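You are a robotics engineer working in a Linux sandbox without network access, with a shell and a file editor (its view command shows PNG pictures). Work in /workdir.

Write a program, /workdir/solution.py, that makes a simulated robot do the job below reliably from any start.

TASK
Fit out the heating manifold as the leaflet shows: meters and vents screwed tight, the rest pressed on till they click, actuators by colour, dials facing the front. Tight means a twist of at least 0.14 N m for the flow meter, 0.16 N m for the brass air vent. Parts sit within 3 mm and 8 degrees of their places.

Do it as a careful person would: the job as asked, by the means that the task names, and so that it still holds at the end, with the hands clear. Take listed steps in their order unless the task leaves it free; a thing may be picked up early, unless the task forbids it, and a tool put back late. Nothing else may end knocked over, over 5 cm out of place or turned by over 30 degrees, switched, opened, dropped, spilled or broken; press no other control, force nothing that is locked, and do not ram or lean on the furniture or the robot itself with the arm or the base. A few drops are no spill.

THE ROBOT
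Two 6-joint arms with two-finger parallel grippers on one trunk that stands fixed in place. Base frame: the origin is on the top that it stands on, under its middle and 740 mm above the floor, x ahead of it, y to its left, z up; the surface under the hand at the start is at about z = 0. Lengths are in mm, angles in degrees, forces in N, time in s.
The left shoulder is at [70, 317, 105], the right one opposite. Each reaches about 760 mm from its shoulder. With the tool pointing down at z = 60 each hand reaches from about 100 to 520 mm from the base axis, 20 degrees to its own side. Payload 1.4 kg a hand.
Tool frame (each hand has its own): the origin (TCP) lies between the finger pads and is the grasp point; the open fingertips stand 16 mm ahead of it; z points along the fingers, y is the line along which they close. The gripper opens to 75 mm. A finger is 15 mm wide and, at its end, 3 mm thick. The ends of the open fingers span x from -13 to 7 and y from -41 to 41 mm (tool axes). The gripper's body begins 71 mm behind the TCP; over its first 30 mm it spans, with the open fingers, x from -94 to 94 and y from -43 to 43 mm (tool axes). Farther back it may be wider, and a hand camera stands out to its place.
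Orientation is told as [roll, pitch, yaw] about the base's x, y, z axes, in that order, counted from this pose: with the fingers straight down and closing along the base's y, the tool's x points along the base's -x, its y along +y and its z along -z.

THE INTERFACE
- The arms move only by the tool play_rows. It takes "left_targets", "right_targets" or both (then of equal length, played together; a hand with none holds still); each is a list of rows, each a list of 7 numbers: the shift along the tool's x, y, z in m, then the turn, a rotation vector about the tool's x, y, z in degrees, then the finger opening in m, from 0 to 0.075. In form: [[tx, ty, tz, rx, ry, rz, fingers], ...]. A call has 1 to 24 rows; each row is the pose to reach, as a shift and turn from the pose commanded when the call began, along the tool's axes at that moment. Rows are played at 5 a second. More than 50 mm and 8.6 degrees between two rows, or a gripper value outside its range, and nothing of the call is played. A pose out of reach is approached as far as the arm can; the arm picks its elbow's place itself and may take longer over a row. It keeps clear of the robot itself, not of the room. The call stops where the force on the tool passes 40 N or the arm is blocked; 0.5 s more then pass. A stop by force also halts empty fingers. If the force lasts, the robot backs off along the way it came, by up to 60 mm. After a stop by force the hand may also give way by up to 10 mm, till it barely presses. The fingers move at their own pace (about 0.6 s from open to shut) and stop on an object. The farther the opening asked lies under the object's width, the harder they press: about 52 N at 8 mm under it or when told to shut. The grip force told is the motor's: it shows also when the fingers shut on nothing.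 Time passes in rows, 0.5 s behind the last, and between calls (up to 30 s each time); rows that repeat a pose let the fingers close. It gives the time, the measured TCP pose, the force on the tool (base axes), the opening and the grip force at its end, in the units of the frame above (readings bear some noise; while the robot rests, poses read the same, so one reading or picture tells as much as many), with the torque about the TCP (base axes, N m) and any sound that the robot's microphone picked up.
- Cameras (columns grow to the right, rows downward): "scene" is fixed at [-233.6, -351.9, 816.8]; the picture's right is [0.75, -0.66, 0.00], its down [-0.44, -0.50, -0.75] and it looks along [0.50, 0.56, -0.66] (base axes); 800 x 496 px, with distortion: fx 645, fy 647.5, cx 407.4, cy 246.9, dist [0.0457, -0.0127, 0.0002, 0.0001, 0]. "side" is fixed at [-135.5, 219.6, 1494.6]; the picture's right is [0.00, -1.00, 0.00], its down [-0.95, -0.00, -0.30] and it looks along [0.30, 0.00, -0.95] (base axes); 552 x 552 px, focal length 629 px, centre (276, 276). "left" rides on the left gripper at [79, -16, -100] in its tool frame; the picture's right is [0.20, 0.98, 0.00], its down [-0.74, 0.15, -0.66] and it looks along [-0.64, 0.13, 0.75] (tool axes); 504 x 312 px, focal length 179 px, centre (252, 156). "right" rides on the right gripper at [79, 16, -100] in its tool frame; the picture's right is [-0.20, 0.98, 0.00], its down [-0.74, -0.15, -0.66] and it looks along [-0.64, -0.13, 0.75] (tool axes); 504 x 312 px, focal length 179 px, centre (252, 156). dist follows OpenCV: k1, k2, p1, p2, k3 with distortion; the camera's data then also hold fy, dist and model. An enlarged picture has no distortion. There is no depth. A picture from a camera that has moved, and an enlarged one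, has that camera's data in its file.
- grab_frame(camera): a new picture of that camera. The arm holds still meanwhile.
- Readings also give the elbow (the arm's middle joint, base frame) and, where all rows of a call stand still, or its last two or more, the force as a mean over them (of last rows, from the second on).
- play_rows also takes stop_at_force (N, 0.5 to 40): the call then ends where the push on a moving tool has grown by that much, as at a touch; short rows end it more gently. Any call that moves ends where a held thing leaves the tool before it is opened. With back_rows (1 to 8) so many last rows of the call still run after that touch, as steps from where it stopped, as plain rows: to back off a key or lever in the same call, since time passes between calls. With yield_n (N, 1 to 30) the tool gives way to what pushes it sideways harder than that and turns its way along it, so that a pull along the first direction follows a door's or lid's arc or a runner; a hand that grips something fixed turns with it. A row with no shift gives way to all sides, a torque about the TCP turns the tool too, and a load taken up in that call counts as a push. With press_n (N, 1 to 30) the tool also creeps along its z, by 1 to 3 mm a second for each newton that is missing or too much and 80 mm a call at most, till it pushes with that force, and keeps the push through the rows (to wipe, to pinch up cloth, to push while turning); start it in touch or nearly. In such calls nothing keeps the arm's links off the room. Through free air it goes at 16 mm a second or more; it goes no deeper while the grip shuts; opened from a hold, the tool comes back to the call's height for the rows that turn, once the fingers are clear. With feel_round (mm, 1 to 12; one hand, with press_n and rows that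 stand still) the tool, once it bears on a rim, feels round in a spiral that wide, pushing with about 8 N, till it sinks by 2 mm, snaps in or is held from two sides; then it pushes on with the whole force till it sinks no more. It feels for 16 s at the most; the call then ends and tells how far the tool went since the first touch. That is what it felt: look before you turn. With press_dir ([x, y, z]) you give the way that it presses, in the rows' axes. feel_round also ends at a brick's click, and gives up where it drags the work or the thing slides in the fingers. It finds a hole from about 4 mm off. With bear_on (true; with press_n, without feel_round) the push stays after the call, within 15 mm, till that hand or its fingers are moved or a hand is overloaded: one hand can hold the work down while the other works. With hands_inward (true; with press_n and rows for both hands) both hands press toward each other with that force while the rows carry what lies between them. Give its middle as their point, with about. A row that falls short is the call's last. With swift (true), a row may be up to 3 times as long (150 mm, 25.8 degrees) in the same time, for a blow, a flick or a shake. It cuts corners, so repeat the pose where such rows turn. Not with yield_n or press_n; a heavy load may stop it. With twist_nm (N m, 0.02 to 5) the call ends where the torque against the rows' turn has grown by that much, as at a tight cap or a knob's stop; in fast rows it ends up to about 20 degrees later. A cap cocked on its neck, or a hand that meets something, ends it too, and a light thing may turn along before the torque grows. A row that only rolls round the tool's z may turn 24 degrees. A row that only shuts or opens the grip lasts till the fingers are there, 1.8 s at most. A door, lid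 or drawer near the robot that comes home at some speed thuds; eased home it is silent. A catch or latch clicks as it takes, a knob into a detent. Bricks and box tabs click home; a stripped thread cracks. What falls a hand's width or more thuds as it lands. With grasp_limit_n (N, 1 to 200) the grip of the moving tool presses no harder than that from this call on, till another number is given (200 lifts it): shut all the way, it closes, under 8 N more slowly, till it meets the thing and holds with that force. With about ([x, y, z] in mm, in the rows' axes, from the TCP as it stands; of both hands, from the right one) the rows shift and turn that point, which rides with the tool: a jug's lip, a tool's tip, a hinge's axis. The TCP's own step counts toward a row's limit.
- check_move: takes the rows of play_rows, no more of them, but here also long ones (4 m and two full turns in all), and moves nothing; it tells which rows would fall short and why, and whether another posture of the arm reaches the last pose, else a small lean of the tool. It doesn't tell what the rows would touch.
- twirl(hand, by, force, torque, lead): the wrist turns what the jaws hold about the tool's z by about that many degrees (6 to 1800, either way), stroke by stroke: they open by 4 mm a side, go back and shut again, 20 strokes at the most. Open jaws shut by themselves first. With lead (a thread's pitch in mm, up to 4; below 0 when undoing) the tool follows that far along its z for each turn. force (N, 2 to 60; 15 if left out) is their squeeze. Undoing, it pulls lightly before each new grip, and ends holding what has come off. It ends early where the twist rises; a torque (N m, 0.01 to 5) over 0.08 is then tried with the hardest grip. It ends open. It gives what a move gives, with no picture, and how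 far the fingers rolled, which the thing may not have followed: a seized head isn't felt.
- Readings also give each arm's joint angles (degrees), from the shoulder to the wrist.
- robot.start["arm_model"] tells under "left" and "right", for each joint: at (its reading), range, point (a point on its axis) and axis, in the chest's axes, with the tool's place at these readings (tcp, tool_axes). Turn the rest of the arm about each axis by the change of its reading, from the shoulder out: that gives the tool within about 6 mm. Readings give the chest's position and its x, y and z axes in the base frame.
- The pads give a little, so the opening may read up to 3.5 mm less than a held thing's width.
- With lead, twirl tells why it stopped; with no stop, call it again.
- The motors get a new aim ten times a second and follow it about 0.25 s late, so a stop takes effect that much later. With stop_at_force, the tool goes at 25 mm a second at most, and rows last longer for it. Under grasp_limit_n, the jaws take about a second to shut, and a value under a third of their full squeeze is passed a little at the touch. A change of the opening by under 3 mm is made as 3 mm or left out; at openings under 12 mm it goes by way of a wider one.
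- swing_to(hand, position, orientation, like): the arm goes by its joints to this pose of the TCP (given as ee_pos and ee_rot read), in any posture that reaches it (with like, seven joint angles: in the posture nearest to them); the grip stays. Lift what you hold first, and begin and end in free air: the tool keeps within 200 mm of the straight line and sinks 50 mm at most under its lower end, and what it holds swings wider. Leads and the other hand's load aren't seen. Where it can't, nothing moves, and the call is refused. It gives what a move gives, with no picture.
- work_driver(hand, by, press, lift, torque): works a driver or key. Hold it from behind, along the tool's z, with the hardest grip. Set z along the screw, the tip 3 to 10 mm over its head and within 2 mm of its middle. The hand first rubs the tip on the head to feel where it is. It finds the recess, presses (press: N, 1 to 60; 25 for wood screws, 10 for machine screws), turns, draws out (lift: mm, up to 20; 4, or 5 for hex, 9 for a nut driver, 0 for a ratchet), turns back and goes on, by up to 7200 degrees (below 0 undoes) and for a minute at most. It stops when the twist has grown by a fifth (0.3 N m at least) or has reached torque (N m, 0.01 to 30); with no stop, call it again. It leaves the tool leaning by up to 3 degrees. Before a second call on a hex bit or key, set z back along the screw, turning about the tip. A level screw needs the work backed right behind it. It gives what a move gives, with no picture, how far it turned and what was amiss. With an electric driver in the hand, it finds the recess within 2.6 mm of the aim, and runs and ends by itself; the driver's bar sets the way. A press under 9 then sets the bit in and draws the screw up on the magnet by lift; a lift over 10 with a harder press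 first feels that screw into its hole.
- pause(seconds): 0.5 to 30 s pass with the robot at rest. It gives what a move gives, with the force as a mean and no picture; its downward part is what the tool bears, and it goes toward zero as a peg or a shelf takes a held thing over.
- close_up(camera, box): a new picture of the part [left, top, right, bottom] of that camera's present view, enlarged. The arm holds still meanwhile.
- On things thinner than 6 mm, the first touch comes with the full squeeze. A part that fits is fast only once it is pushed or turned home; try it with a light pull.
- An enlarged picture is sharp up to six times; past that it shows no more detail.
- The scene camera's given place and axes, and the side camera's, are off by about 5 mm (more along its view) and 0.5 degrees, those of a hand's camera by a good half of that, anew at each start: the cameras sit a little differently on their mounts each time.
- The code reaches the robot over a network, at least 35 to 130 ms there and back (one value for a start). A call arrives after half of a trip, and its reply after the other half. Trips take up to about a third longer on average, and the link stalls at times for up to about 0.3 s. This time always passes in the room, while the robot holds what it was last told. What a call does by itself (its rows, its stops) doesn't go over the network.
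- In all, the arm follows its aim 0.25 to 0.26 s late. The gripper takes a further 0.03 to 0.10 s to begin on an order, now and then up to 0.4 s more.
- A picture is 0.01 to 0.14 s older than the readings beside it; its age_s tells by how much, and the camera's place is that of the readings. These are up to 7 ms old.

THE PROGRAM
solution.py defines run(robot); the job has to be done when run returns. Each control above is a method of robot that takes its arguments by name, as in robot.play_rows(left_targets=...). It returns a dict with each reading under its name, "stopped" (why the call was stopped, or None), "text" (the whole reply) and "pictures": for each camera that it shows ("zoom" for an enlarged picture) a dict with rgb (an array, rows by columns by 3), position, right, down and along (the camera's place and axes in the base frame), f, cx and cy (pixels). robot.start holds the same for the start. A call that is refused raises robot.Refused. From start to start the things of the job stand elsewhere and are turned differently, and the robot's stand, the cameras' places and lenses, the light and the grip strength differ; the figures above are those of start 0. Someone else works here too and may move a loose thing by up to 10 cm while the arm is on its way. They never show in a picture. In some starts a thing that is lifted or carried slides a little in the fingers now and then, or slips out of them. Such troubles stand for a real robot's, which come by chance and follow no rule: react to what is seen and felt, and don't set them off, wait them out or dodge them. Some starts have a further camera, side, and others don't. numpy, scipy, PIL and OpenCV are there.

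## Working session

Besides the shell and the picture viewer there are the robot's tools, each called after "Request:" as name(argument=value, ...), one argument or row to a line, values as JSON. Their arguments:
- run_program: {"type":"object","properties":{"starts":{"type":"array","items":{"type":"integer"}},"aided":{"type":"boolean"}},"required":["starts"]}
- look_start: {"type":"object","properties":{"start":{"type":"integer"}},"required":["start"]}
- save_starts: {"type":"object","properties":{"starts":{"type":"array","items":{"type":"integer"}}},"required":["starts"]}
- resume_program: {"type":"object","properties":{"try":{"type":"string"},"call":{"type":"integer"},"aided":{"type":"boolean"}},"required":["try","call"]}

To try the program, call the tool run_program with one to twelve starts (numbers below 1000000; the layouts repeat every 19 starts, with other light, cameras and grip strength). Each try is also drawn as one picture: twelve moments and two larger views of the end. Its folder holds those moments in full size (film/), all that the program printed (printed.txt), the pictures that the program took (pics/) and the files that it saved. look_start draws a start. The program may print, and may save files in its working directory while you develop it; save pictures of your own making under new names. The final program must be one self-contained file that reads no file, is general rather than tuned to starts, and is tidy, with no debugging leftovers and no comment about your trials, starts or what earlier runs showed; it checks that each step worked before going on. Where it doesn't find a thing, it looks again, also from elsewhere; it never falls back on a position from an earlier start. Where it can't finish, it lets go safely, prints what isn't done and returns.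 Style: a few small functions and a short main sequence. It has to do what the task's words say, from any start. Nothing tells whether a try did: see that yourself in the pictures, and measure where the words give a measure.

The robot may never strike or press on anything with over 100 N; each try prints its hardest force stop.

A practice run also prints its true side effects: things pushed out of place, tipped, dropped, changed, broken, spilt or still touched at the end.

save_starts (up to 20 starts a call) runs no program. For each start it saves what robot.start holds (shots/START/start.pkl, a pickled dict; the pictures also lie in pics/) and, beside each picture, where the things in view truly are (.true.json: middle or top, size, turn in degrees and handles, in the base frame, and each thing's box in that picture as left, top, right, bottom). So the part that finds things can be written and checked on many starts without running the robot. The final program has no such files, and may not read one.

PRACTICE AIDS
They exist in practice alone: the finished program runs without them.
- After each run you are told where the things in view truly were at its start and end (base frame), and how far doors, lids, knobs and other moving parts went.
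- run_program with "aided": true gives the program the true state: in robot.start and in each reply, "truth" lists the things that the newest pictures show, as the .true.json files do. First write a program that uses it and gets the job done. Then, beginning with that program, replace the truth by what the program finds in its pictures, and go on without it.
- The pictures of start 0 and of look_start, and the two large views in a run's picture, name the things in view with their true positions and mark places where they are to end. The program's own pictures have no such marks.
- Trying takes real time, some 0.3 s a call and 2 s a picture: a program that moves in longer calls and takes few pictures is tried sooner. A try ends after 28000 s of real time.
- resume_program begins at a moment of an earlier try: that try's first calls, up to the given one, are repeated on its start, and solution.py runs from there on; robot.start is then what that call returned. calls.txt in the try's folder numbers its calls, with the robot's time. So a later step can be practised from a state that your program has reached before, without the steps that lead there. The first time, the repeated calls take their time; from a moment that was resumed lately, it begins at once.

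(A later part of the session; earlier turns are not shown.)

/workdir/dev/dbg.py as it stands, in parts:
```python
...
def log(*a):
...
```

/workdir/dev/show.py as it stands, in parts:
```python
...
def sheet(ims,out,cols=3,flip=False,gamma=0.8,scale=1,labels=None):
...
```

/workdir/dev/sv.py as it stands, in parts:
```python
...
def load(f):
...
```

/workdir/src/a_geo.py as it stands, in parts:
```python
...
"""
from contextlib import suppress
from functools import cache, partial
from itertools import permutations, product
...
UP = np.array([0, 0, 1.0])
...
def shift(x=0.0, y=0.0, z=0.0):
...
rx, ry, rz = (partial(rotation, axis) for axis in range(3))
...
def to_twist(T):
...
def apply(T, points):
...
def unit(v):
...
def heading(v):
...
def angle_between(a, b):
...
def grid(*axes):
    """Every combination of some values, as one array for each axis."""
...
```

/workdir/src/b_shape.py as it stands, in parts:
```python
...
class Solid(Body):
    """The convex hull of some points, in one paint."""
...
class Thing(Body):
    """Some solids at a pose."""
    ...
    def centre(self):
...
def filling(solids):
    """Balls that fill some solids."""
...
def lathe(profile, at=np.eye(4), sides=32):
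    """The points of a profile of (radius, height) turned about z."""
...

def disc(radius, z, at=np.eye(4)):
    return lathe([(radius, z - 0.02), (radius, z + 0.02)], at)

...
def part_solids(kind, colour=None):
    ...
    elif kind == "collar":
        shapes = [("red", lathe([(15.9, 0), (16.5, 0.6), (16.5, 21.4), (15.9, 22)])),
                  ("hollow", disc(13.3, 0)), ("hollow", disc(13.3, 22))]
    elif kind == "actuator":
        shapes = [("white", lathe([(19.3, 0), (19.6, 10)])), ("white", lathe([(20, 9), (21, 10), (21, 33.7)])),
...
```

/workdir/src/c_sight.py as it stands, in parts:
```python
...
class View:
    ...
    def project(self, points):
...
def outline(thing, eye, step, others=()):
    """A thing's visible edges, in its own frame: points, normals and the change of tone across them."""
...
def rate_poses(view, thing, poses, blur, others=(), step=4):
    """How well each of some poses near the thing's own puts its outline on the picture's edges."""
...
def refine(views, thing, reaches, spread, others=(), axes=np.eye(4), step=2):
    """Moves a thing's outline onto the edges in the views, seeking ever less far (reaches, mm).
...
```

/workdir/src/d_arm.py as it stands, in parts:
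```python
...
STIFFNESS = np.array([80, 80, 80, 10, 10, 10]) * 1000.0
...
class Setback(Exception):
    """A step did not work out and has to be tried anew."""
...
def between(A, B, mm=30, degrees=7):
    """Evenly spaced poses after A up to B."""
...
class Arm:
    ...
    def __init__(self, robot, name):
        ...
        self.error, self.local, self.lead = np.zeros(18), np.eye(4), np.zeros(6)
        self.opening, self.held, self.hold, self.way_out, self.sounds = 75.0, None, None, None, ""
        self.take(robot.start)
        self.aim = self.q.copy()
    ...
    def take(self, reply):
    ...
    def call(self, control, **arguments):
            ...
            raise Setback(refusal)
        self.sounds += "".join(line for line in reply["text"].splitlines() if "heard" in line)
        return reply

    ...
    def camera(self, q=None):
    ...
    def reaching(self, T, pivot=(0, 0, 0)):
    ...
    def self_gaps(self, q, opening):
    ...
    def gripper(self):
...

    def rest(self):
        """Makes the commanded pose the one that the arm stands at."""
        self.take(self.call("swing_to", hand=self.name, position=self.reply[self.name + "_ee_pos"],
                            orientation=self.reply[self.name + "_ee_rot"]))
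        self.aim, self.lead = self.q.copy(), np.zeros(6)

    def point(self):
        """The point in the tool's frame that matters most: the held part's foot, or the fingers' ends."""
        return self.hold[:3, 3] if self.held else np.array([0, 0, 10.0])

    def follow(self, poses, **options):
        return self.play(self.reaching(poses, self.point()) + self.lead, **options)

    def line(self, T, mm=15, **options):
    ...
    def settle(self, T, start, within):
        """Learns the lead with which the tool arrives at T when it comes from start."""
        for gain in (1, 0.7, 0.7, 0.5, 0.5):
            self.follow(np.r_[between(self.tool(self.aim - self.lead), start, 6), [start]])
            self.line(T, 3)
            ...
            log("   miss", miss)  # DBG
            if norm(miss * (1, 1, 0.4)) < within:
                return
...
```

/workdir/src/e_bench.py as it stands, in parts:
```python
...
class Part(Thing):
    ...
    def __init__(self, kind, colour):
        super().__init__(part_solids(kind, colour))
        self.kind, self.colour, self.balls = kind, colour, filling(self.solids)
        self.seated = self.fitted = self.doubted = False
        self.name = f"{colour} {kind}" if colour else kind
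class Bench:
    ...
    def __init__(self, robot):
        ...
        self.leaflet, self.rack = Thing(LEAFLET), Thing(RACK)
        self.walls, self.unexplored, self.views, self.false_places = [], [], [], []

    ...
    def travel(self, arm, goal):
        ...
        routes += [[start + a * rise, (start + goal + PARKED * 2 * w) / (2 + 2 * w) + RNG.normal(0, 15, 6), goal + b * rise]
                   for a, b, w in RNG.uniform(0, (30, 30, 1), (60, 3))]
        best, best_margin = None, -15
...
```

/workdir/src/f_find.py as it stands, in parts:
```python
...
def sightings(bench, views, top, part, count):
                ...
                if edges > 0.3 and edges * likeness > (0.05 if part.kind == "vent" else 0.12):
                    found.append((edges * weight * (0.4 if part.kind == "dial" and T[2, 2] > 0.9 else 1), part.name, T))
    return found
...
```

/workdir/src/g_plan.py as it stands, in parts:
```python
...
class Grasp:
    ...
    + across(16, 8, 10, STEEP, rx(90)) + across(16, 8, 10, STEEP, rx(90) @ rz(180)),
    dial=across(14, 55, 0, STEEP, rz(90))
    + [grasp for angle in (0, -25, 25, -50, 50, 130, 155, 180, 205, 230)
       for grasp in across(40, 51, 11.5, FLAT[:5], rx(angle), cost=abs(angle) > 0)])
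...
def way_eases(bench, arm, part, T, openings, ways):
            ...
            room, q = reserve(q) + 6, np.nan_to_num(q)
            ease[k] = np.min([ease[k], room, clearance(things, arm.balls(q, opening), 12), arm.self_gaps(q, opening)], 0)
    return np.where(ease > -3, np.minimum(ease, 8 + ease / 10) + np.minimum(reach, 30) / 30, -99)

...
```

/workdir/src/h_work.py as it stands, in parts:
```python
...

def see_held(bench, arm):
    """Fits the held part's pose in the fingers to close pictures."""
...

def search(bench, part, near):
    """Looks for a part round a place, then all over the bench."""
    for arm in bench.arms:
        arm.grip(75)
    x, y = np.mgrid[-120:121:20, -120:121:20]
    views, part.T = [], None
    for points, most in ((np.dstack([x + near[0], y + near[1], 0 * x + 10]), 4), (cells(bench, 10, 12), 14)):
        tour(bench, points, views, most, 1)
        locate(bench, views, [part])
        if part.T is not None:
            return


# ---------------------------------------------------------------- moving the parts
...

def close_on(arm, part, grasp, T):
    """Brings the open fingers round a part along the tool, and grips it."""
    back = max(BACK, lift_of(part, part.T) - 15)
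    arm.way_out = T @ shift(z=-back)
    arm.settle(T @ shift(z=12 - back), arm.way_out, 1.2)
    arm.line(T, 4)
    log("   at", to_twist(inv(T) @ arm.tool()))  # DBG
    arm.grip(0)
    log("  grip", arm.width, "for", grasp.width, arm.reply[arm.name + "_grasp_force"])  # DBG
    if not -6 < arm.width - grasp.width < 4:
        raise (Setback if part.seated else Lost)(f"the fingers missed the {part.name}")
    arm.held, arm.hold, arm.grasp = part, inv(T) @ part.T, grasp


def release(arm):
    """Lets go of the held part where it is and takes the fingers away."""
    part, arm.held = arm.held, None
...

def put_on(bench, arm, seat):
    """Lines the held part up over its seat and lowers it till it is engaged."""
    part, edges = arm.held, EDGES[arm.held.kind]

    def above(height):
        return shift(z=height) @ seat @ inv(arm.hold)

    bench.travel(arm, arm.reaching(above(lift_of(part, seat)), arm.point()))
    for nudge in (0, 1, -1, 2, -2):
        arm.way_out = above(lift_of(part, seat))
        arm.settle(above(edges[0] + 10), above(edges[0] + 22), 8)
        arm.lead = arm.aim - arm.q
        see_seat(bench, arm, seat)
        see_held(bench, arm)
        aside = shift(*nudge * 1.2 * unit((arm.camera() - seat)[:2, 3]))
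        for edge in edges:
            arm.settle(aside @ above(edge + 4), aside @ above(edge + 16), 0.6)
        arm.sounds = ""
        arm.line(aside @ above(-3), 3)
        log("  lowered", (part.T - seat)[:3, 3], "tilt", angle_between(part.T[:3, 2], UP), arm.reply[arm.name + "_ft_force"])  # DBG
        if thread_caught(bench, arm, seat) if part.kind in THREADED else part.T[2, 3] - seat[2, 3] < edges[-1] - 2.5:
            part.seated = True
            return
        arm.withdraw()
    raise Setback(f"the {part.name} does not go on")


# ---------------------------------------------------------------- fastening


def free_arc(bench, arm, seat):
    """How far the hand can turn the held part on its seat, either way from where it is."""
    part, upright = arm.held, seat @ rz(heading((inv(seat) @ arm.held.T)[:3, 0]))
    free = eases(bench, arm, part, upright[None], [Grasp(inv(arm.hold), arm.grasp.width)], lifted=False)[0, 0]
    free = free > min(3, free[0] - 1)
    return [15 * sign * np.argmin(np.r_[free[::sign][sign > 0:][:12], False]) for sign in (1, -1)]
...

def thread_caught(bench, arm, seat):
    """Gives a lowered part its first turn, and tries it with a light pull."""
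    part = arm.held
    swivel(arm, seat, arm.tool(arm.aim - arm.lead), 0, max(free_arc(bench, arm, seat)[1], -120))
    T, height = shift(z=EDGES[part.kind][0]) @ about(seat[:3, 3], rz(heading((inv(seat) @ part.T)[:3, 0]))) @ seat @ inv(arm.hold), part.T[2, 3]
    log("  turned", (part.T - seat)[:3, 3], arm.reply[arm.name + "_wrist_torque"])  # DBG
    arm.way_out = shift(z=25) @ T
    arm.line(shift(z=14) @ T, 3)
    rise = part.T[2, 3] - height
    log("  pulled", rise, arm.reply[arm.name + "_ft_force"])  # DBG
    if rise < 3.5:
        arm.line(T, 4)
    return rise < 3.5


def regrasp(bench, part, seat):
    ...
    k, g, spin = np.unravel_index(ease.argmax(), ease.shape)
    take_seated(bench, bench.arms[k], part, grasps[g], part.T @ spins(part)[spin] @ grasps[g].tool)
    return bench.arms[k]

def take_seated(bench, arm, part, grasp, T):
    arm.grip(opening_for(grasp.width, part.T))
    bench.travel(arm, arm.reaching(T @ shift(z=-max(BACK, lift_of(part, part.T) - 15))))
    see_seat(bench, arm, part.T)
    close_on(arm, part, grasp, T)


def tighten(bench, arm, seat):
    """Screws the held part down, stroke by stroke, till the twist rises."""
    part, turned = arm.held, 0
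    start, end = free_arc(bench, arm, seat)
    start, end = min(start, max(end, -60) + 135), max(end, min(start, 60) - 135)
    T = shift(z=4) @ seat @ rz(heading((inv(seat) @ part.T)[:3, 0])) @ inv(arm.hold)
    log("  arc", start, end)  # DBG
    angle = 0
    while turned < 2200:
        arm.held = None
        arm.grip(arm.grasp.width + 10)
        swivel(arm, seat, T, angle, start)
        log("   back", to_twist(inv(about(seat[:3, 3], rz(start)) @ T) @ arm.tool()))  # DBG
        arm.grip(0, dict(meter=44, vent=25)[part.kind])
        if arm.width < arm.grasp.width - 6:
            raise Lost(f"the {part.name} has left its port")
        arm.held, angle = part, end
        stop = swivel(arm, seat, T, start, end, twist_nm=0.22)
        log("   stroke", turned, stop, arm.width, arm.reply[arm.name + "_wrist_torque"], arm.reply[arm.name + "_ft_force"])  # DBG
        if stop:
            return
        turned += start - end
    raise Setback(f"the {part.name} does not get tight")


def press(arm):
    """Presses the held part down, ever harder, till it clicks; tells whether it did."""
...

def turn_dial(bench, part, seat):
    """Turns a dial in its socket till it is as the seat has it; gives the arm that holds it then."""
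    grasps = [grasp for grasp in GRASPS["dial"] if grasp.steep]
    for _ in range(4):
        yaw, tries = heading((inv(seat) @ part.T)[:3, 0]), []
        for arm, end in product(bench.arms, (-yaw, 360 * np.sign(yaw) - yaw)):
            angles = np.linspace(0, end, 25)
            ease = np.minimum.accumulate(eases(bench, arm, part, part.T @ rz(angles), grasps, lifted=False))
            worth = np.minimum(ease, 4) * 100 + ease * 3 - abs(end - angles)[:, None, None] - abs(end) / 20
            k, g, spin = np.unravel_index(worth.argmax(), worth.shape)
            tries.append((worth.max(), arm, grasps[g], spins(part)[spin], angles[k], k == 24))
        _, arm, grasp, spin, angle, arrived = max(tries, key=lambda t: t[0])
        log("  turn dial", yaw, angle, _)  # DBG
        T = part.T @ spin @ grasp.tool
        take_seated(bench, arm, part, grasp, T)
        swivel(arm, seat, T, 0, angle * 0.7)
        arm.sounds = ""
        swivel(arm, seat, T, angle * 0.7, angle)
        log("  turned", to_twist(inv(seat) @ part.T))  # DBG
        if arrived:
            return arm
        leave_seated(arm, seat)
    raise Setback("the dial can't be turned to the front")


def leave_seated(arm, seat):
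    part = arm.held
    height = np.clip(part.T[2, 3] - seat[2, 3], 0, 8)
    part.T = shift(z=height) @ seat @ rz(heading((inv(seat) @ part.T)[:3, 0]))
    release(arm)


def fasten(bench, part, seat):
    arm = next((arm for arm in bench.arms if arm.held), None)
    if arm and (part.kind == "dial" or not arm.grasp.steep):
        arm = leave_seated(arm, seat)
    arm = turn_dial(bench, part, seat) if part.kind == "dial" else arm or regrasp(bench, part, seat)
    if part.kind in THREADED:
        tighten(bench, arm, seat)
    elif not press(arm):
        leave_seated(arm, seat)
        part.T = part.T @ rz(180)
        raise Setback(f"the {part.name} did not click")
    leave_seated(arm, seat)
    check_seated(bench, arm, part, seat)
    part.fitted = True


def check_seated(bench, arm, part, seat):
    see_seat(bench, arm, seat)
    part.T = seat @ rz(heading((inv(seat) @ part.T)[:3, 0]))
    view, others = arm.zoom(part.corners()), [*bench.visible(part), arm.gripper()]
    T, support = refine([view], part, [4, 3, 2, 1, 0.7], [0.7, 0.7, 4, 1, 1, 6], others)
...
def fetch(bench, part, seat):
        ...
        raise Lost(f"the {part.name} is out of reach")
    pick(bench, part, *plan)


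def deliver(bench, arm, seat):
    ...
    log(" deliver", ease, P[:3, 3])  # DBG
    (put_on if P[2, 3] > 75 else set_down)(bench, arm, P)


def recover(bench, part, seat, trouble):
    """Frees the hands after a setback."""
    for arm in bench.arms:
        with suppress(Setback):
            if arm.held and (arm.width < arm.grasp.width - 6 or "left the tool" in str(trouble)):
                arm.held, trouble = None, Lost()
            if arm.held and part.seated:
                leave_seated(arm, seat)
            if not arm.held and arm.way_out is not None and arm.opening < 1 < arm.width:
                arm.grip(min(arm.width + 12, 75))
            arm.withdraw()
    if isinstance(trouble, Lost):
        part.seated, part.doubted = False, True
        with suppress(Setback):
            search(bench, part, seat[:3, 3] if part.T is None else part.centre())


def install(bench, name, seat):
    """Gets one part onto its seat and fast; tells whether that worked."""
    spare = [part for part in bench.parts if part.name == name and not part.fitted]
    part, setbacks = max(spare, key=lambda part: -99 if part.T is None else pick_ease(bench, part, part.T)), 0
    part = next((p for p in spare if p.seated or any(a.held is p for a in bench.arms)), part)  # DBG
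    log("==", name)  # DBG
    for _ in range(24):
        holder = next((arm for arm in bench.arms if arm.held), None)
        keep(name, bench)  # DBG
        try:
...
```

```bash
cd /workdir; python - <<'E'
def sub(p,a,b,n=1):
    p='/workdir/src/'+p;s=open(p).read();assert s.count(a)>=1,(p,a);open(p,'w').write(s.replace(a,b) if n==0 else s.replace(a,b,n))
open('/workdir/dev/ed.py','w').write('''def sub(p,a,b):
    p='/workdir/src/'+p;s=open(p).read();assert s.count(a)==1,(p,s.count(a),a);open(p,'w').write(s.replace(a,b))
def func(p,name,text,indent=''):
    """replace a whole function or method"""
    import re
    p='/workdir/src/'+p;L=open(p).read().split('\\n')
    i=next(k for k,l in enumerate(L) if l.startswith(indent+'def '+name+'('))
    j=next((k for k in range(i+1,len(L)) if L[k].strip() and len(L[k])-len(L[k].lstrip())<=len(indent)),len(L))
    while not L[j-1].strip(): j-=1
    new=text.strip('\\n').split('\\n') if text else []
    if not text:
        while j<len(L) and not L[j].strip(): j+=1
    open(p,'w').write('\\n'.join(L[:i]+new+L[j:]))
''')
sub('b_shape.py','''        shapes = [("red", lathe([(15.9, 0), (16.5, 0.6), (16.5, 21.4), (15.9, 22)])),
                  ("hollow", disc(13.3, 0)), ("hollow", disc(13.3, 22))]
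''','''        shapes = [*ring("red", [(13.7, 0), (15.9, 0), (16.5, 0.6), (16.5, 21.4), (15.9, 22), (13.7, 22)]),
                  *ring("hollow", [(13.4, 0.4), (13.8, 0.4), (13.8, 21.6), (13.4, 21.6)])]
''')
sub('b_shape.py','''def disc(''','''def ring(paint, profile, count=14):
    """A hollow turned shape as so many sectors."""
    points = np.insert(profile, 1, 0, axis=1)
    return [(paint, apply(rz(360 / count * np.array([k, k + 0.5, k + 1])), points).reshape(-1, 3)) for k in range(count)]


def disc(''')
sub('e_bench.py','''        self.kind, self.colour, self.balls = kind, colour, filling(self.solids)
''','''        self.kind, self.colour = kind, colour
        self.balls = filling([Solid(None, lathe([(16.5, 0), (16.5, 22)]))] if kind == "collar" else self.solids)
''')
E
ls runs/038_start5/pics | sed -n '1,3p;200,206p'; cat > tmp/q2.py <<'E'
"""offline see_held on stored pictures"""
import sys;sys.path[:0]=['/workdir/src','/workdir/dev']
from h_work import *
import pickle,glob,json,time,os
from show import sheet
def pic(f):
    j=json.load(open(f[:-4]+'.json'));j['rgb']=cv2.imread(f)[...,::-1].copy();return j
print(pic(sorted(glob.glob('runs/038_start5/pics/*zoom.png'))[0]).keys())
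E
python tmp/q2.py; sed -n '470,473p' runs/038_start5/calls.txt
```

```text
000_left.json
000_left.png
000_right.json
1226_zoom.png
122_right.json
122_right.png
1231_zoom.json
1231_zoom.png
1232_left.json
1232_left.png
dict_keys(['position', 'right', 'down', 'along', 'f', 'cx', 'cy', 'age_s', 'rgb'])
470 1014.7 s play_rows
471 1014.7 s grab_frame
472 1014.8 s close_up
473 1018.5 s play_rows
```

```bash
cd /workdir; python - <<'E'
import sys;sys.path.insert(0,'dev')
from ed import *
func('h_work.py','see_held','''
def see_held(arm):
    """Fits the held part's pose in the fingers to close pictures."""
    part, tool = arm.held, arm.tool()
    others, whole = [arm.gripper()], arm.look()
    x, z, pitch = grid(range(-8, 9, 2), range(-8, 13, 2), range(-28, 29, 4))
    poses = tool @ shift(x, 0, z) @ about(np.array([0, 0, 6.0]), ry(pitch)) @ arm.hold
    rates = rate_poses(whole, part, poses, 1.5, others, 3) - np.sqrt(x ** 2 + z ** 2 + pitch ** 2 / 4) / 120
    guesses = np.array([part.T, poses[np.where(pitch == 0, rates, -9).argmax()], poses[rates.argmax()]])
    view = arm.zoom(apply(guesses, part.points).reshape(-1, 3))
    fits = [refine([view], Thing(part.solids, T), [3, 2, 1, 0.7], [2, 1.5, 2, 1.5, 4, 1.5], others, tool) for T in guesses]
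    T, support = max(fits, key=lambda fit: fit[1] - angle_between(fit[0][:3, 2], part.T[:3, 2]) / 100)
    log("  held", support, to_twist(inv(tool) @ T @ inv(arm.hold)), "of", *[f[1] for f in fits], pitch[rates.argmax()])  # DBG
    snap("held " + part.name, view, [Thing(part.solids, T)], others)  # DBG
    if support > 0.35:
        part.T, arm.hold = T, inv(tool) @ T
''')
p='src/h_work.py';s=open(p).read().replace('see_held(bench, arm)','see_held(arm)');open(p,'w').write(s)
E
cat > tmp/q2.py <<'E'
"""offline see_held on stored pictures"""
import sys;sys.path[:0]=['/workdir/src','/workdir/dev']
from h_work import *
import h_work,pickle,glob,json,time,os
from show import sheet
def pic(f):
    j=json.load(open(f[:-4]+'.json'));j['rgb']=cv2.imread(f)[...,::-1].copy();return j
ims=[]
def snap(name,view,things,others):
    im=view.rgb.copy()
    for t in things:
        P,N,E=outline(t,view.T[:3,3],2,others)
        for u in view.project(apply(t.T,P)): cv2.circle(im,tuple(((u-0.5)*16).astype(int).tolist()),12,(0,255,255),-1,cv2.LINE_AA,4)
    ims.append(im[::-1,::-1])
h_work.snap=snap
for run in sys.argv[2:]:
  for f in sorted(glob.glob(f'runs/{run}/states/*{sys.argv[1]}*')):
    n=int(os.path.basename(f)[:4]);b=pickle.load(open(f,'rb'));a=next((a for a in b.arms if a.held),None)
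    if not a or not os.path.exists(f'runs/{run}/pics/{n:03d}_zoom.png') or not os.path.exists(f'runs/{run}/pics/{n-1:03d}_{a.name}.png'): continue
    old=a.held;a.held=Part(old.kind,old.colour)
    a.hold=min((inv(S@a.grasp.tool) for S in spins(old)),key=lambda H:norm(H-a.hold));a.held.T=a.tool()@a.hold
    a.look=lambda:a.view(pic(f'runs/{run}/pics/{n-1:03d}_{a.name}.png'));a.zoom=lambda p:a.view(pic(f'runs/{run}/pics/{n:03d}_zoom.png'))
    t=time.time();print(n,old.name,end=' ');see_held(a)
print(time.time()-t)
sheet(ims[:16],'tmp/s.png',4,gamma=0.7,scale=0.68)
E
python tmp/q2.py collar 038_start5 038_start2;cp tmp/s.png tmp/s1.png; python tmp/q2.py handle 038_start5 038_start2
```

```text
529 collar   held 0.00 [-0.   0.4 -0.1 -0.  -0.1  0. ] of 0.00 0.00 0.00 0.00
575 collar   held 0.05 [-0.1 -0.4  0.3 -0.1  1.3  0.2] of 0.05 0.05 0.05 0.00
589 collar   held 0.75 [ 2.1  0.1  5.4 -0.1 -1.  -0. ] of 0.05 0.75 0.75 0.00
0.13489174842834473
1213 blue handle   held 0.07 [ 1.   0.4  0.5  0.2 -0.1 -0.3] of 0.07 0.05 0.08 8.00
1272 red handle   held 0.11 [ 4.5 -0.3  6.5  0.2 -0.3 -0.4] of 0.00 0.11 0.09 -4.00
0.04555869102478027
```

View /workdir/tmp/s1.png

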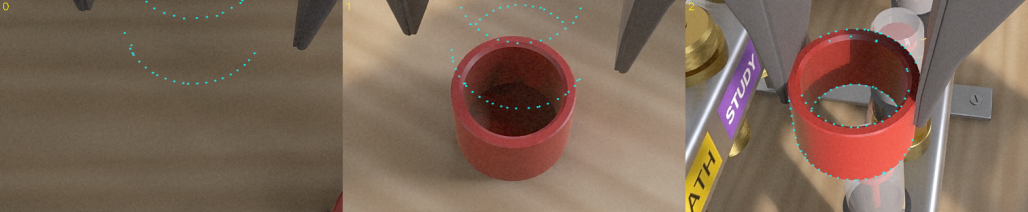

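```bash
cd /workdir; ls runs/038_start5/pics/*.png | wc -l; grep -c -e grab_frame -e close_up runs/038_start5/calls.txt; ls runs/038_start5/pics | grep png | sort -n | sed -n '1,14p' | tr '\n' ' '; grep -e grab_frame -e close_up runs/038_start5/calls.txt | head -8 | tr '\n' ' '; ls runs/038_start5/pics | grep png | sort -n | tail -3; du -sh runs/038_start5
```

```text
321
317
000_left.png 000_right.png 000_scene.png 000_side.png 001_scene.png 007_left.png 010_left.png 014_left.png 018_left.png 022_left.png 026_left.png 029_left.png 031_left.png 034_left.png 1 0.1 s grab_frame 5 12.0 s grab_frame 7 17.1 s grab_frame 10 25.3 s grab_frame 13 32.0 s grab_frame 16 38.5 s grab_frame 19 48.9 s grab_frame 21 53.8 s grab_frame 1538_left.png
1546_zoom.png
1547_left.png
290M	runs/038_start5
```

```bash
cd /workdir; cat > dev/rp.py <<'E'
"""pictures of a run by call number"""
import glob,os,json,cv2,functools
@functools.cache
def index(run):
    F=sorted((f for f in glob.glob(f'/workdir/runs/{run}/pics/*.png') if not os.path.basename(f).startswith('000')),key=lambda f:int(os.path.basename(f).split('_')[0]))
    C=[int(l.split()[0]) for l in open(f'/workdir/runs/{run}/calls.txt') if 'grab_frame' in l or 'close_up' in l]
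    return dict(zip(C[::-1],F[::-1]))
def pic(run,n):
    f=index(run)[n];j=json.load(open(f[:-4]+'.json'));j['rgb']=cv2.imread(f)[...,::-1].copy();return j
E
python - <<'E'
s=open('/workdir/tmp/q2.py').read()
s=s.replace("def pic(f):\n    j=json.load(open(f[:-4]+'.json'));j['rgb']=cv2.imread(f)[...,::-1].copy();return j\n","from rp import *\n")
s=s.replace("not os.path.exists(f'runs/{run}/pics/{n:03d}_zoom.png') or not os.path.exists(f'runs/{run}/pics/{n-1:03d}_{a.name}.png')","'zoom' not in index(run).get(n,'') or n-1 not in index(run)")
s=s.replace("pic(f'runs/{run}/pics/{n-1:03d}_{a.name}.png')","pic(run,n-1)").replace("pic(f'runs/{run}/pics/{n:03d}_zoom.png')","pic(run,n)")
open('/workdir/tmp/q2.py','w').write(s)
E
python tmp/q2.py collar 038_start5 038_start2;cp tmp/s.png tmp/s1.png; python tmp/q2.py handle 038_start5 038_start2
```

```text
472 collar   held 0.82 [ 0.8  0.4 -0.9  0.3 -1.8 -0. ] of 0.82 0.82 0.82 0.00
528 collar   held 0.75 [ 0.9  0.4 -2.7 -0.  -2.3  0.1] of 0.74 0.75 0.74 -4.00
569 collar   held 0.77 [ 0.4  0.2 -1.  -0.5 -1.4  0. ] of 0.76 0.76 0.77 -4.00
614 collar   held 0.90 [-0.7  0.7 -1.8  0.1 -0.4 -0.1] of 0.90 0.89 0.89 0.00
638 collar   held 0.77 [ 0.7  0.2 -0.6 -0.4 -1.4  0. ] of 0.77 0.77 0.77 0.00
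443 collar   held 0.81 [ 1.3  0.2  1.7 -0.1 -1.6  0.1] of 0.81 0.80 0.80 0.00
506 collar   held 0.79 [ 1.   0.3 -2.7 -0.  -2.3 -0.1] of 0.76 0.79 0.78 -4.00
529 collar   held 0.84 [ 1.9  0.3  5.7  0.3 -1.2  0. ] of 0.44 0.84 0.84 -4.00
575 collar   held 0.77 [ 0.5  0.1 -4.9 -1.  -1.8 -0. ] of 0.76 0.77 0.77 -4.00
0.13313984870910645
1137 blue handle   held 0.64 [-0.4 -0.2  2.  -0.   1.4 -0. ] of 0.60 0.64 0.64 0.00
1162 blue handle   held 0.70 [ 2.1  0.4  0.2 -0.3  0.4 -0.2] of 0.66 0.70 0.70 0.00
1211 red handle   held 0.53 [-0.5  0.7 -1.7  0.   2.3  0.6] of 0.51 0.53 0.49 4.00
1236 red handle   held 0.65 [ 0.5  0.7  0.9 -0.   2.1  0.4] of 0.63 0.66 0.65 4.00
1190 blue handle   held 0.48 [ 1.8  0.9 -3.7  0.   7.2  0.3] of 0.46 0.43 0.48 8.00
1213 blue handle   held 0.79 [ 0.3  0.3  0.2 -0.2  0.5 -0.5] of 0.79 0.79 0.79 0.00
1272 red handle   held 0.66 [ 0.5  0.3  1.1 -0.2  0.9  0.4] of 0.66 0.49 0.38 16.00
0.05233168601989746
```

View /workdir/tmp/s1.png

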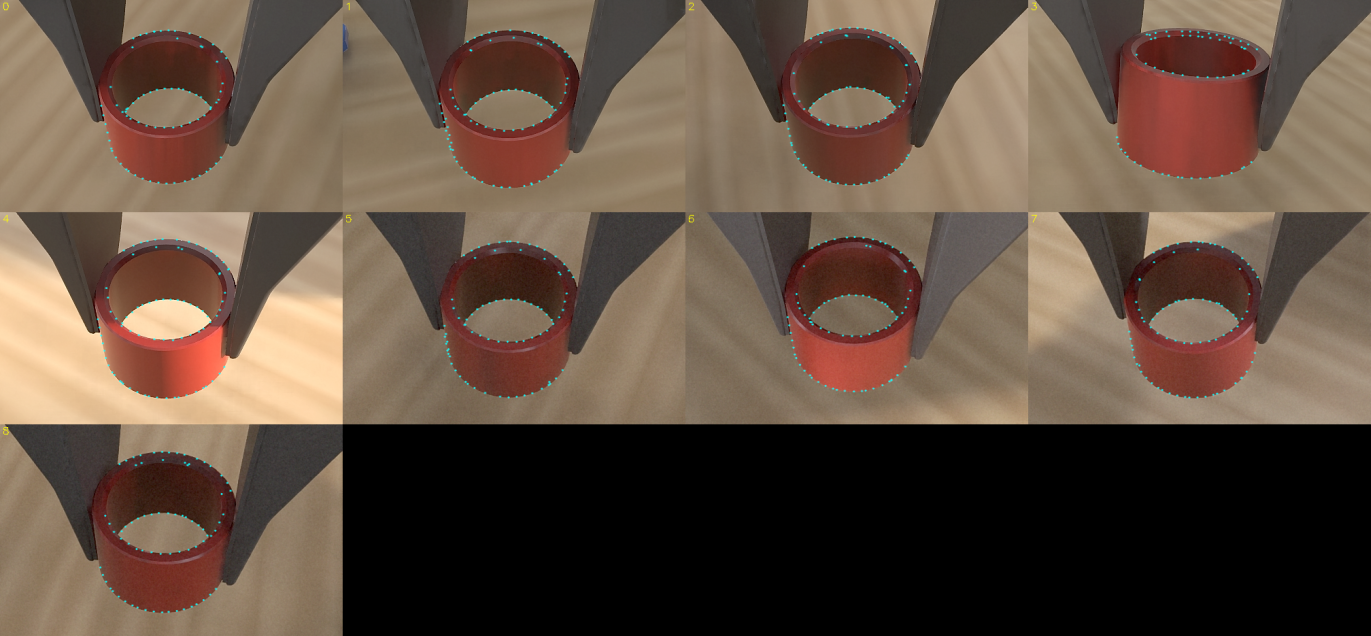

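```bash
cd /workdir; python - <<'E'
import sys;sys.path.insert(0,'dev')
from ed import *
# ---- arm
sub('d_arm.py','''        self.opening, self.held, self.hold, self.way_out, self.sounds = 75.0, None, None, None, ""
''','''        self.held = self.hold = self.grasp = self.taken_at = self.way_out = self.clicked = None
        self.opening = 75.0
''')
sub('d_arm.py','''        self.sounds += "".join(line for line in reply["text"].splitlines() if "heard" in line)
''','''        for sound in re.findall("snap|pop", "".join(re.findall("heard.*", reply["text"]))):
            self.clicked = sound == "snap"
''')
sub('a_geo.py','from contextlib import suppress\n','import re\nfrom contextlib import suppress\n')
func('d_arm.py','rest','''
    def rest(self):
        """Makes the commanded pose the one that the arm stands at, if need be after backing off."""
        for _ in range(4):
            try:
                self.take(self.call("swing_to", hand=self.name, position=self.reply[self.name + "_ee_pos"],
                                    orientation=self.reply[self.name + "_ee_rot"]))
                break
            except Setback:
                self.take(self.call("play_rows", **{self.name + "_targets": [[0, 0, -0.012, 0, 0, 0, self.opening / 1000]]}))
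        self.aim, self.lead = self.q.copy(), np.zeros(6)
''','    ')
func('d_arm.py','push','''
    def strain(self, force):
        """The lead with which the tool pushes straight down with a force."""
        heights = apply(self.tool(self.q + np.r_[np.eye(6), -np.eye(6)] / 2), self.point())[:, 2]
        return np.degrees(np.degrees(heights[6:] - heights[:6]) * force / STIFFNESS)
''','    ')
sub('d_arm.py','''        for gain in (1, 0.7, 0.7, 0.5, 0.5):
''','''        for gain, slack in ((1, 1), (0.7, 1), (0.6, 1.3), (0.5, 1.8), (0.4, 2.5)):
''')
sub('d_arm.py','< within:','< within * slack:')
# ---- bench
sub('e_bench.py','self.walls, self.unexplored, self.views, self.false_places = [], [], [], []','self.walls, self.unexplored, self.views, self.false_places, self.bad_poses = [], [], [], [], []')
sub('e_bench.py','(30, 30, 1), (60, 3))','(30, 30, 1), (150, 3))')
# ---- find
func('f_find.py','locate','''
def locate(bench, views, wanted, trust=0.3):
    """Gives a place to each of the wanted parts that the views show; places that once proved false get less trust."""
    top = cache(partial(top_view, bench, views))
    for _ in range(2):
        missing = [part for part in wanted if part.T is None]
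        found = [(weight * trust ** sum(norm(apply(T, part.middle) - place) < 20 for place in bench.false_places), name, T)
                 for name, part in {part.name: part for part in missing}.items()
                 for weight, T in sightings(bench, views, top, part, 3 + sum(p.name == name for p in missing))]
        for weight, name, T in sorted(found, key=lambda entry: -entry[0]):
            part = next((part for part in missing if part.name == name and part.T is None), None)
            if part and weight and has_room(part, T, bench.visible()):
                part.T = T
                log("  found", name, part.centre().round(), weight)  # DBG
''')
sub('f_find.py','else 1), part.name, T))','else 1), T))')
# ---- plan
sub('g_plan.py','''    dial=across(14, 55, 0, STEEP, rz(90))
''','''    dial=across(14, 55, 0, STEEP, rz(90)) + across(40, 51, 6, STEEP)
''')
sub('g_plan.py','arm.self_gaps(q, opening)], 0)\n','''arm.self_gaps(q, opening) - 5], 0)
    for bad in bench.bad_poses:
        ease = ease - 3 * (norm(((T - bad) * (2, 2, 2, 0.04)).reshape(*T.shape[:-2], 16), axis=-1) < 1.4)
''')
# ---- work
func('h_work.py','search','''
def search(bench, part, near):
    """Looks for a part round a place, then all over the bench."""
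    for arm in bench.arms:
        arm.grip(75)
    x, y = np.mgrid[-120:121:20, -120:121:20]
    views, part.T = [], None
    for points, most, trust in ((np.dstack([x + near[0], y + near[1], 0 * x + 10]), 4, 0), (cells(bench, 10, 12), 14, 0.3)):
        tour(bench, points, views, most, 1)
        locate(bench, views, [part], trust)
        if part.T is not None:
            return
''')
func('h_work.py','close_on','''
def close_on(arm, part, grasp, T):
    """Brings the open fingers round a part along the tool, and grips it."""
    back = max(BACK, lift_of(part, part.T) - 15)
    arm.way_out = T @ shift(z=-back)
    arm.settle(T @ shift(z=12 - back), arm.way_out, 1.2)
    arm.line(T, 4)
    log("   at", to_twist(inv(T) @ arm.tool()))  # DBG
    if (inv(T) @ arm.tool())[2, 3] < -9:
        raise Setback("the fingers are held up")
    arm.grip(0)
    log("  grip", arm.width, "for", grasp.width, arm.reply[arm.name + "_grasp_force"])  # DBG
    if not -6 < arm.width - grasp.width < 4:
        raise (Setback if part.seated and arm.width > 5 else Lost)(f"the fingers missed the {part.name}")
    arm.held, arm.hold, arm.grasp, arm.taken_at = part, inv(T) @ part.T, grasp, T
''')
sub('h_work.py','''def put_on(''','''def put_back(bench, arm):
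    """Leaves the held part where it was taken."""
    T = shift(z=3) @ arm.taken_at
    above = shift(z=25) @ T if racked(T @ arm.hold) else T @ shift(z=-BACK)
    bench.travel(arm, arm.reaching(above))
    arm.settle(between(above, T, 10)[0], above, 2)
    arm.line(T, 3)
    arm.held.T = arm.taken_at @ inv(arm.grasp.tool)
    release(arm)


def height(part, seat):
    return part.T[2, 3] - seat[2, 3]


def on_axis(part, seat, rise=0):
    """The pose of a part at a height over its seat, with the turn that it has."""
    return shift(z=rise) @ seat @ rz(heading((inv(seat) @ part.T)[:3, 0]))


def press(arm, seat, forces):
    """Presses the held part down with each force in turn for as long as it sinks, till it clicks."""
    part, lead = arm.held, arm.lead
    T = on_axis(part, seat) @ inv(arm.hold)
    for force in forces:
        before = np.inf
        while not arm.clicked and -8 < height(part, seat) < before - 3:
            before, arm.lead = height(part, seat), lead + arm.strain(force)
            arm.line(shift(z=before - 5) @ T, 3)
            log("   push", force, (part.T - seat)[:3, 3], arm.reply[arm.name + "_ft_force"])  # DBG
    arm.lead = lead
    arm.line(shift(z=height(part, seat)) @ T, 4)


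def put_on(''')
s=open('src/h_work.py').read();i=s.index('def press(arm):');j=s.index('def turn_dial');open('src/h_work.py','w').write(s[:i]+s[j:])
func('h_work.py','put_on','''
def put_on(bench, arm, seat):
    """Lines the held part up over its seat and lowers it till it is engaged."""
    part, edges = arm.held, EDGES[arm.held.kind]

    def above(rise):
        return shift(z=rise) @ seat @ inv(arm.hold)

    bench.bad_poses.append(above(0))
    bench.travel(arm, arm.reaching(above(lift_of(part, seat)), arm.point()))
    for nudge in (0, 1, -1, 2, -2):
        arm.way_out = above(lift_of(part, seat))
        arm.settle(above(edges[0] + 10), above(edges[0] + 22), 8)
        arm.lead = arm.aim - arm.q
        see_seat(bench, arm, seat)
        see_held(arm)
        aside = shift(*nudge * 1.2 * unit((arm.camera() - seat)[:2, 3]))
        for edge in edges:
            arm.settle(aside @ above(edge + 4), aside @ above(edge + 16), 0.6)
            arm.line(aside @ above(edge - 10), 3)
            log("  lowered", (part.T - seat)[:3, 3], "tilt", angle_between(part.T[:3, 2], UP), arm.reply[arm.name + "_ft_force"])  # DBG
            if height(part, seat) > edge - 4:
                break
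        if part.kind in THREADED:
            part.seated = thread_caught(bench, arm, seat)
        else:
            press(arm, seat, (0, 4, 7))
            log("  rests", (part.T - seat)[:3, 3])  # DBG
            part.seated = height(part, seat) < edges[-1] - 3.2
        if part.seated:
            return bench.bad_poses.pop()
        arm.withdraw()
    raise Setback(f"the {part.name} does not go on")
''')
func('h_work.py','thread_caught','''
def thread_caught(bench, arm, seat):
    """Gives a lowered part its first turn, and tries it with a light pull."""
    part = arm.held
    swivel(arm, seat, arm.tool(arm.aim - arm.lead), 0, max(free_arc(bench, arm, seat)[1], -120))
    T, before = on_axis(part, seat, EDGES[part.kind][0]) @ inv(arm.hold), height(part, seat)
    log("  turned", (part.T - seat)[:3, 3], arm.reply[arm.name + "_wrist_torque"])  # DBG
    arm.way_out = shift(z=25) @ T
    arm.line(shift(z=14) @ T, 3)
    caught = height(part, seat) - before < 3.5
    log("  pulled", height(part, seat) - before, arm.reply[arm.name + "_ft_force"])  # DBG
    if caught:
        arm.line(T, 4)
    return caught
''')
sub('h_work.py','''    part, upright = arm.held, seat @ rz(heading((inv(seat) @ arm.held.T)[:3, 0]))
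    free = eases(bench, arm, part, upright[None], [Grasp(inv(arm.hold), arm.grasp.width)], lifted=False)[0, 0]
''','''    grasp = Grasp(inv(arm.hold), arm.grasp.width)
    free = eases(bench, arm, arm.held, [on_axis(arm.held, seat)], [grasp], lifted=False)[0, 0]
''')
func('h_work.py','take_seated','''
def take_seated(bench, arm, part, grasp, T):
    bench.bad_poses.append(T)
    arm.grip(opening_for(grasp.width, part.T))
    bench.travel(arm, arm.reaching(T @ shift(z=-max(BACK, lift_of(part, part.T) - 15))))
    see_seat(bench, arm, part.T)
    close_on(arm, part, grasp, T)
    bench.bad_poses.pop()
''')
func('h_work.py','tighten','''
def tighten(bench, arm, seat):
    """Screws the held part down, stroke by stroke, till two strokes running end at the twist that makes it tight."""
    part, angle, stops = arm.held, 0, 0
    start, end = free_arc(bench, arm, seat)
    start, end = min(start, max(end, -60) + 135), max(end, min(start, 60) - 135)
    T = on_axis(part, seat, 4) @ inv(arm.hold)
    log("  arc", start, end)  # DBG
    for _ in range(2400 // max(start - end, 30)):
        arm.held = None
        arm.grip(arm.grasp.width + 10)
        swivel(arm, seat, T, angle, start)
        log("   back", to_twist(inv(about(seat[:3, 3], rz(start)) @ T) @ arm.tool()))  # DBG
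        arm.grip(0, TURNING_GRIP[part.kind])
        if arm.width < arm.grasp.width - 6:
            raise Lost(f"the {part.name} has left its port")
        arm.held = part
        stops = stops + 1 if swivel(arm, seat, T, start, end, twist_nm=TIGHT) else 0
        angle = heading((arm.tool() @ inv(T))[:3, 0])
        log("   stroke", _, stops, angle, arm.width, arm.reply[arm.name + "_wrist_torque"], arm.reply[arm.name + "_ft_force"])  # DBG
        if stops == 2:
            return
    raise Setback(f"the {part.name} does not get tight")
''')
sub('h_work.py','''# ---------------------------------------------------------------- fastening

''','''# ---------------------------------------------------------------- fastening

TIGHT, TURNING_GRIP = 0.22, dict(meter=44, vent=25)

''')
func('h_work.py','turn_dial','''
def turn_dial(bench, part, seat):
    """Turns a dial in its socket till it is as the seat has it; gives the arm that holds it then."""
    grasps = [grasp for grasp in GRASPS["dial"] if grasp.tool[2, 2] < -0.7 and not grasp.cost]
    for _ in range(4):
        yaw, tries = heading((inv(seat) @ part.T)[:3, 0]), []
        for arm, end in product(bench.arms, (-yaw, 360 * np.sign(yaw) - yaw)):
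            angles = np.linspace(0, end, 25)
            ease = np.minimum.accumulate(eases(bench, arm, part, part.T @ rz(angles), grasps, lifted=False))
            worth = np.minimum(ease, 5) * 100 + ease * 3 - abs(end - angles)[:, None, None] - abs(end) / 20
            k, g, spin = np.unravel_index(worth.argmax(), worth.shape)
            tries.append((worth.max(), arm, grasps[g], spins(part)[spin], angles[k], k == 24))
        _, arm, grasp, spin, angle, arrived = max(tries, key=lambda t: t[0])
        log("  turn dial", yaw, angle, _, GRASPS["dial"].index(grasp))  # DBG
        T = part.T @ spin @ grasp.tool
        take_seated(bench, arm, part, grasp, T)
        swivel(arm, seat, T, 0, angle, twist_nm=0.3)
        log("  turned", to_twist(inv(seat) @ part.T))  # DBG
        if arrived or arm.clicked:
            return arm
        leave_seated(arm, seat)
    raise Setback("the dial can't be turned to the front")
''')
func('h_work.py','leave_seated','''
def leave_seated(arm, seat):
    part = arm.held
    part.T = on_axis(part, seat, np.clip(height(part, seat), 0, 8))
    release(arm)
''')
func('h_work.py','fasten','''
def fasten(bench, part, seat):
    """Screws or presses home a part that is on its seat."""
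    arm = next((arm for arm in bench.arms if arm.held), None)
    if arm and part.kind == "dial":
        press(arm, seat, (12, 16))
    if arm and not arm.clicked and (part.kind == "dial" or not arm.grasp.steep):
        arm = leave_seated(arm, seat)
    arm = arm or (turn_dial(bench, part, seat) if part.kind == "dial" else regrasp(bench, part, seat))
    if part.kind in THREADED:
        tighten(bench, arm, seat)
    else:
        press(arm, seat, (10, 17, 23, 28, 32))
    leave_seated(arm, seat)
    if part.kind not in THREADED and not arm.clicked:
        part.T = part.T @ rz(180)
        raise Setback(f"the {part.name} did not click")
    check_seated(bench, arm, part, seat)
    part.fitted = True
''')
sub('h_work.py','''    part.T = seat @ rz(heading((inv(seat) @ part.T)[:3, 0]))
    view''','''    part.T = on_axis(part, seat)
    view''')
sub('h_work.py','''    pick(bench, part, *plan)
''','''    bench.bad_poses.append(plan[-1])
    pick(bench, part, *plan)
    bench.bad_poses.pop()
''')
sub('h_work.py','''    (put_on if P[2, 3] > 75 else set_down)(bench, arm, P)
''','''    if ease < -2:
        put_back(bench, arm)
        raise Setback("the part sits badly in the fingers")
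    (put_on if P[2, 3] > 75 else set_down)(bench, arm, P)
''')
func('h_work.py','recover','''
def recover(bench, part, seat, trouble):
    """Frees the hands after a setback, and looks for the part if it is lost."""
    lost = isinstance(trouble, Lost)
    if lost and part.T is not None:
        bench.false_places.append(part.centre())
    for arm in bench.arms:
        with suppress(Setback):
            if arm.held and (arm.width < arm.grasp.width - 6 or "left the tool" in str(trouble)):
                arm.held, lost = None, True
            if arm.held and part.seated:
                leave_seated(arm, seat)
            if not arm.held and arm.way_out is not None and arm.opening < 1 < arm.width:
                arm.grip(min(arm.width + 12, 75))
            arm.withdraw()
    if lost:
        part.seated, part.doubted = False, True
        with suppress(Setback):
            search(bench, part, seat[:3, 3] if part.T is None else part.centre())
''')
sub('h_work.py','''    log("==", name)  # DBG
''','''    log("==", name)  # DBG
    for arm in bench.arms:
        arm.clicked = False
''')
E
cat > dev/fix.py <<'E'
"""brings an old pickled state up to date"""
from h_work import *
def update(b):
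    b.__dict__.setdefault('bad_poses',[])
    for p in b.parts:
        n=Part(p.kind,p.colour);p.solids,p.points,p.balls=n.solids,n.points,n.balls
    for a in b.arms:
        for k in ('clicked','taken_at','grasp'): a.__dict__.setdefault(k,None)
    return b
E
sed -i 's/b=pickle.load(open(f,.rb.));b.robot/import fix;b=fix.update(pickle.load(open(f,"rb")));b.robot/' dev/x3.py
cat > dev/cfg.py <<'E'
states=['/workdir/runs/038_start5/states/1292_dial.pkl']
E
cat > dev/lg.sh <<'E'
#!/bin/bash
# lg.sh run lo hi [extra grep -v]
r=$1; [ "$r" = last ] && r=$(ls /workdir/runs | tail -1)
awk -v a=${2:-0} -v b=${3:-99999} '$1>=a && $1<=b' /workdir/runs/$r/log.txt | grep -v -E "${4:-  miss|   back|^ *[0-9]+     [a-z]}" | cut -c1-${5:-160}
E
chmod +x dev/lg.sh; python -c "
import sys;sys.path[:0]=['src','dev']
import h_work"
```

```text
(no output)
```

Request:
resume_program(
  try="038_start5",
  call=1292,
)

```text
start 5: the program crashed; ended at 2447 s after 138 calls; force stops 0; side effects: none; picture: runs/041_start5/film.png
truly, at the start (base frame, mm): flow meter middle [254.0, -88.0, 53.0], turned -65.0 degrees; flow meter middle [282.0, -147.0, 53.0], turned -65.0 degrees; flow meter middle [310.0, -207.0, 53.0], turned -65.0 degrees; flow meter middle [312.0, -60.0, 53.0], turned -65.0 degrees; red locking collar middle [436.0, 484.0, 11.0], turned 159.0 degrees; red locking collar middle [219.0, 259.0, 11.0], turned 87.0 degrees; red locking collar middle [148.0, 467.0, 11.0], turned -108.0 degrees; red locking collar middle [476.0, 690.0, 11.0], turned 46.0 degrees; brass air vent middle [340.0, -120.0, 52.0], turned -65.0 degrees; brass air vent middle [368.0, -180.0, 52.0], turned -65.0 degrees; green actuator middle [328.0, 525.0, 26.0],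 turned -60.0 degrees; yellow actuator middle [291.0, 643.0, 26.0], turned -83.0 degrees; purple actuator middle [592.0, 446.0, 21.0], turned 61.0 degrees; orange actuator middle [378.0, 642.0, 26.0], turned -97.0 degrees; red valve handle middle [132.0, 641.0, 9.0], turned -160.0 degrees; blue valve handle middle [497.0, 552.0, 9.0], turned 116.0 degrees
truly, at the end (base frame, mm): flow meter middle [285.0, 310.0, 121.0], turned 40.0 degrees; flow meter middle [285.0, 260.0, 121.0], turned 52.0 degrees; flow meter middle [285.0, 210.0, 121.0], turned 50.0 degrees; flow meter middle [285.0, 160.0, 121.0], turned -7.0 degrees; red locking collar middle [285.0, 260.0, 95.0], turned 97.0 degrees; red locking collar middle [285.0, 210.0, 95.0], turned 114.0 degrees; red locking collar middle [285.0, 310.0, 95.0], turned -133.0 degrees; red locking collar middle [285.0, 160.0, 95.0], turned -61.0 degrees; brass air vent middle [375.0, 94.0, 160.0], turned 39.0 degrees; brass air vent middle [285.0, 94.0, 120.0], turned -20.0 degrees; green actuator middle [375.0, 310.0, 156.0], turned -136.0 degrees; yellow actuator middle [375.0, 260.0, 156.0], turned 112.0 degrees; purple actuator middle [375.0, 210.0, 156.0], turned 108.0 degrees; orange actuator middle [375.0, 160.0, 156.0], turned -162.0 degrees; red valve handle middle [285.0, 432.0, 104.0], turned 90.0 degrees; blue valve handle middle [375.0, 432.0, 144.0], turned 89.0 degrees
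Traceback (most recent call last):
  File "/workdir/dev/x3.py", line 26, in run
    for a in b.arms: b.park(a)
                     ~~~~~~^^^
  File "/workdir/src/e_bench.py", line 72, in park
    self.travel(arm, PARKED)
    ~~~~~~~~~~~^^^^^^^^^^^^^
  File "/workdir/src/e_bench.py", line 69, in travel
    arm.play([*np.repeat(best, 2, 0), goal, goal, goal])
    ~~~~~~~~^^^^^^^^^^^^^^^^^^^^^^^^^^^^^^^^^^^^^^^^^^^^
  File "/workdir/src/d_arm.py", line 170, in play
    raise Setback(reply["stopped"] or "a pose is out of reach")
d_arm.Setback: a pose is out of reach
```

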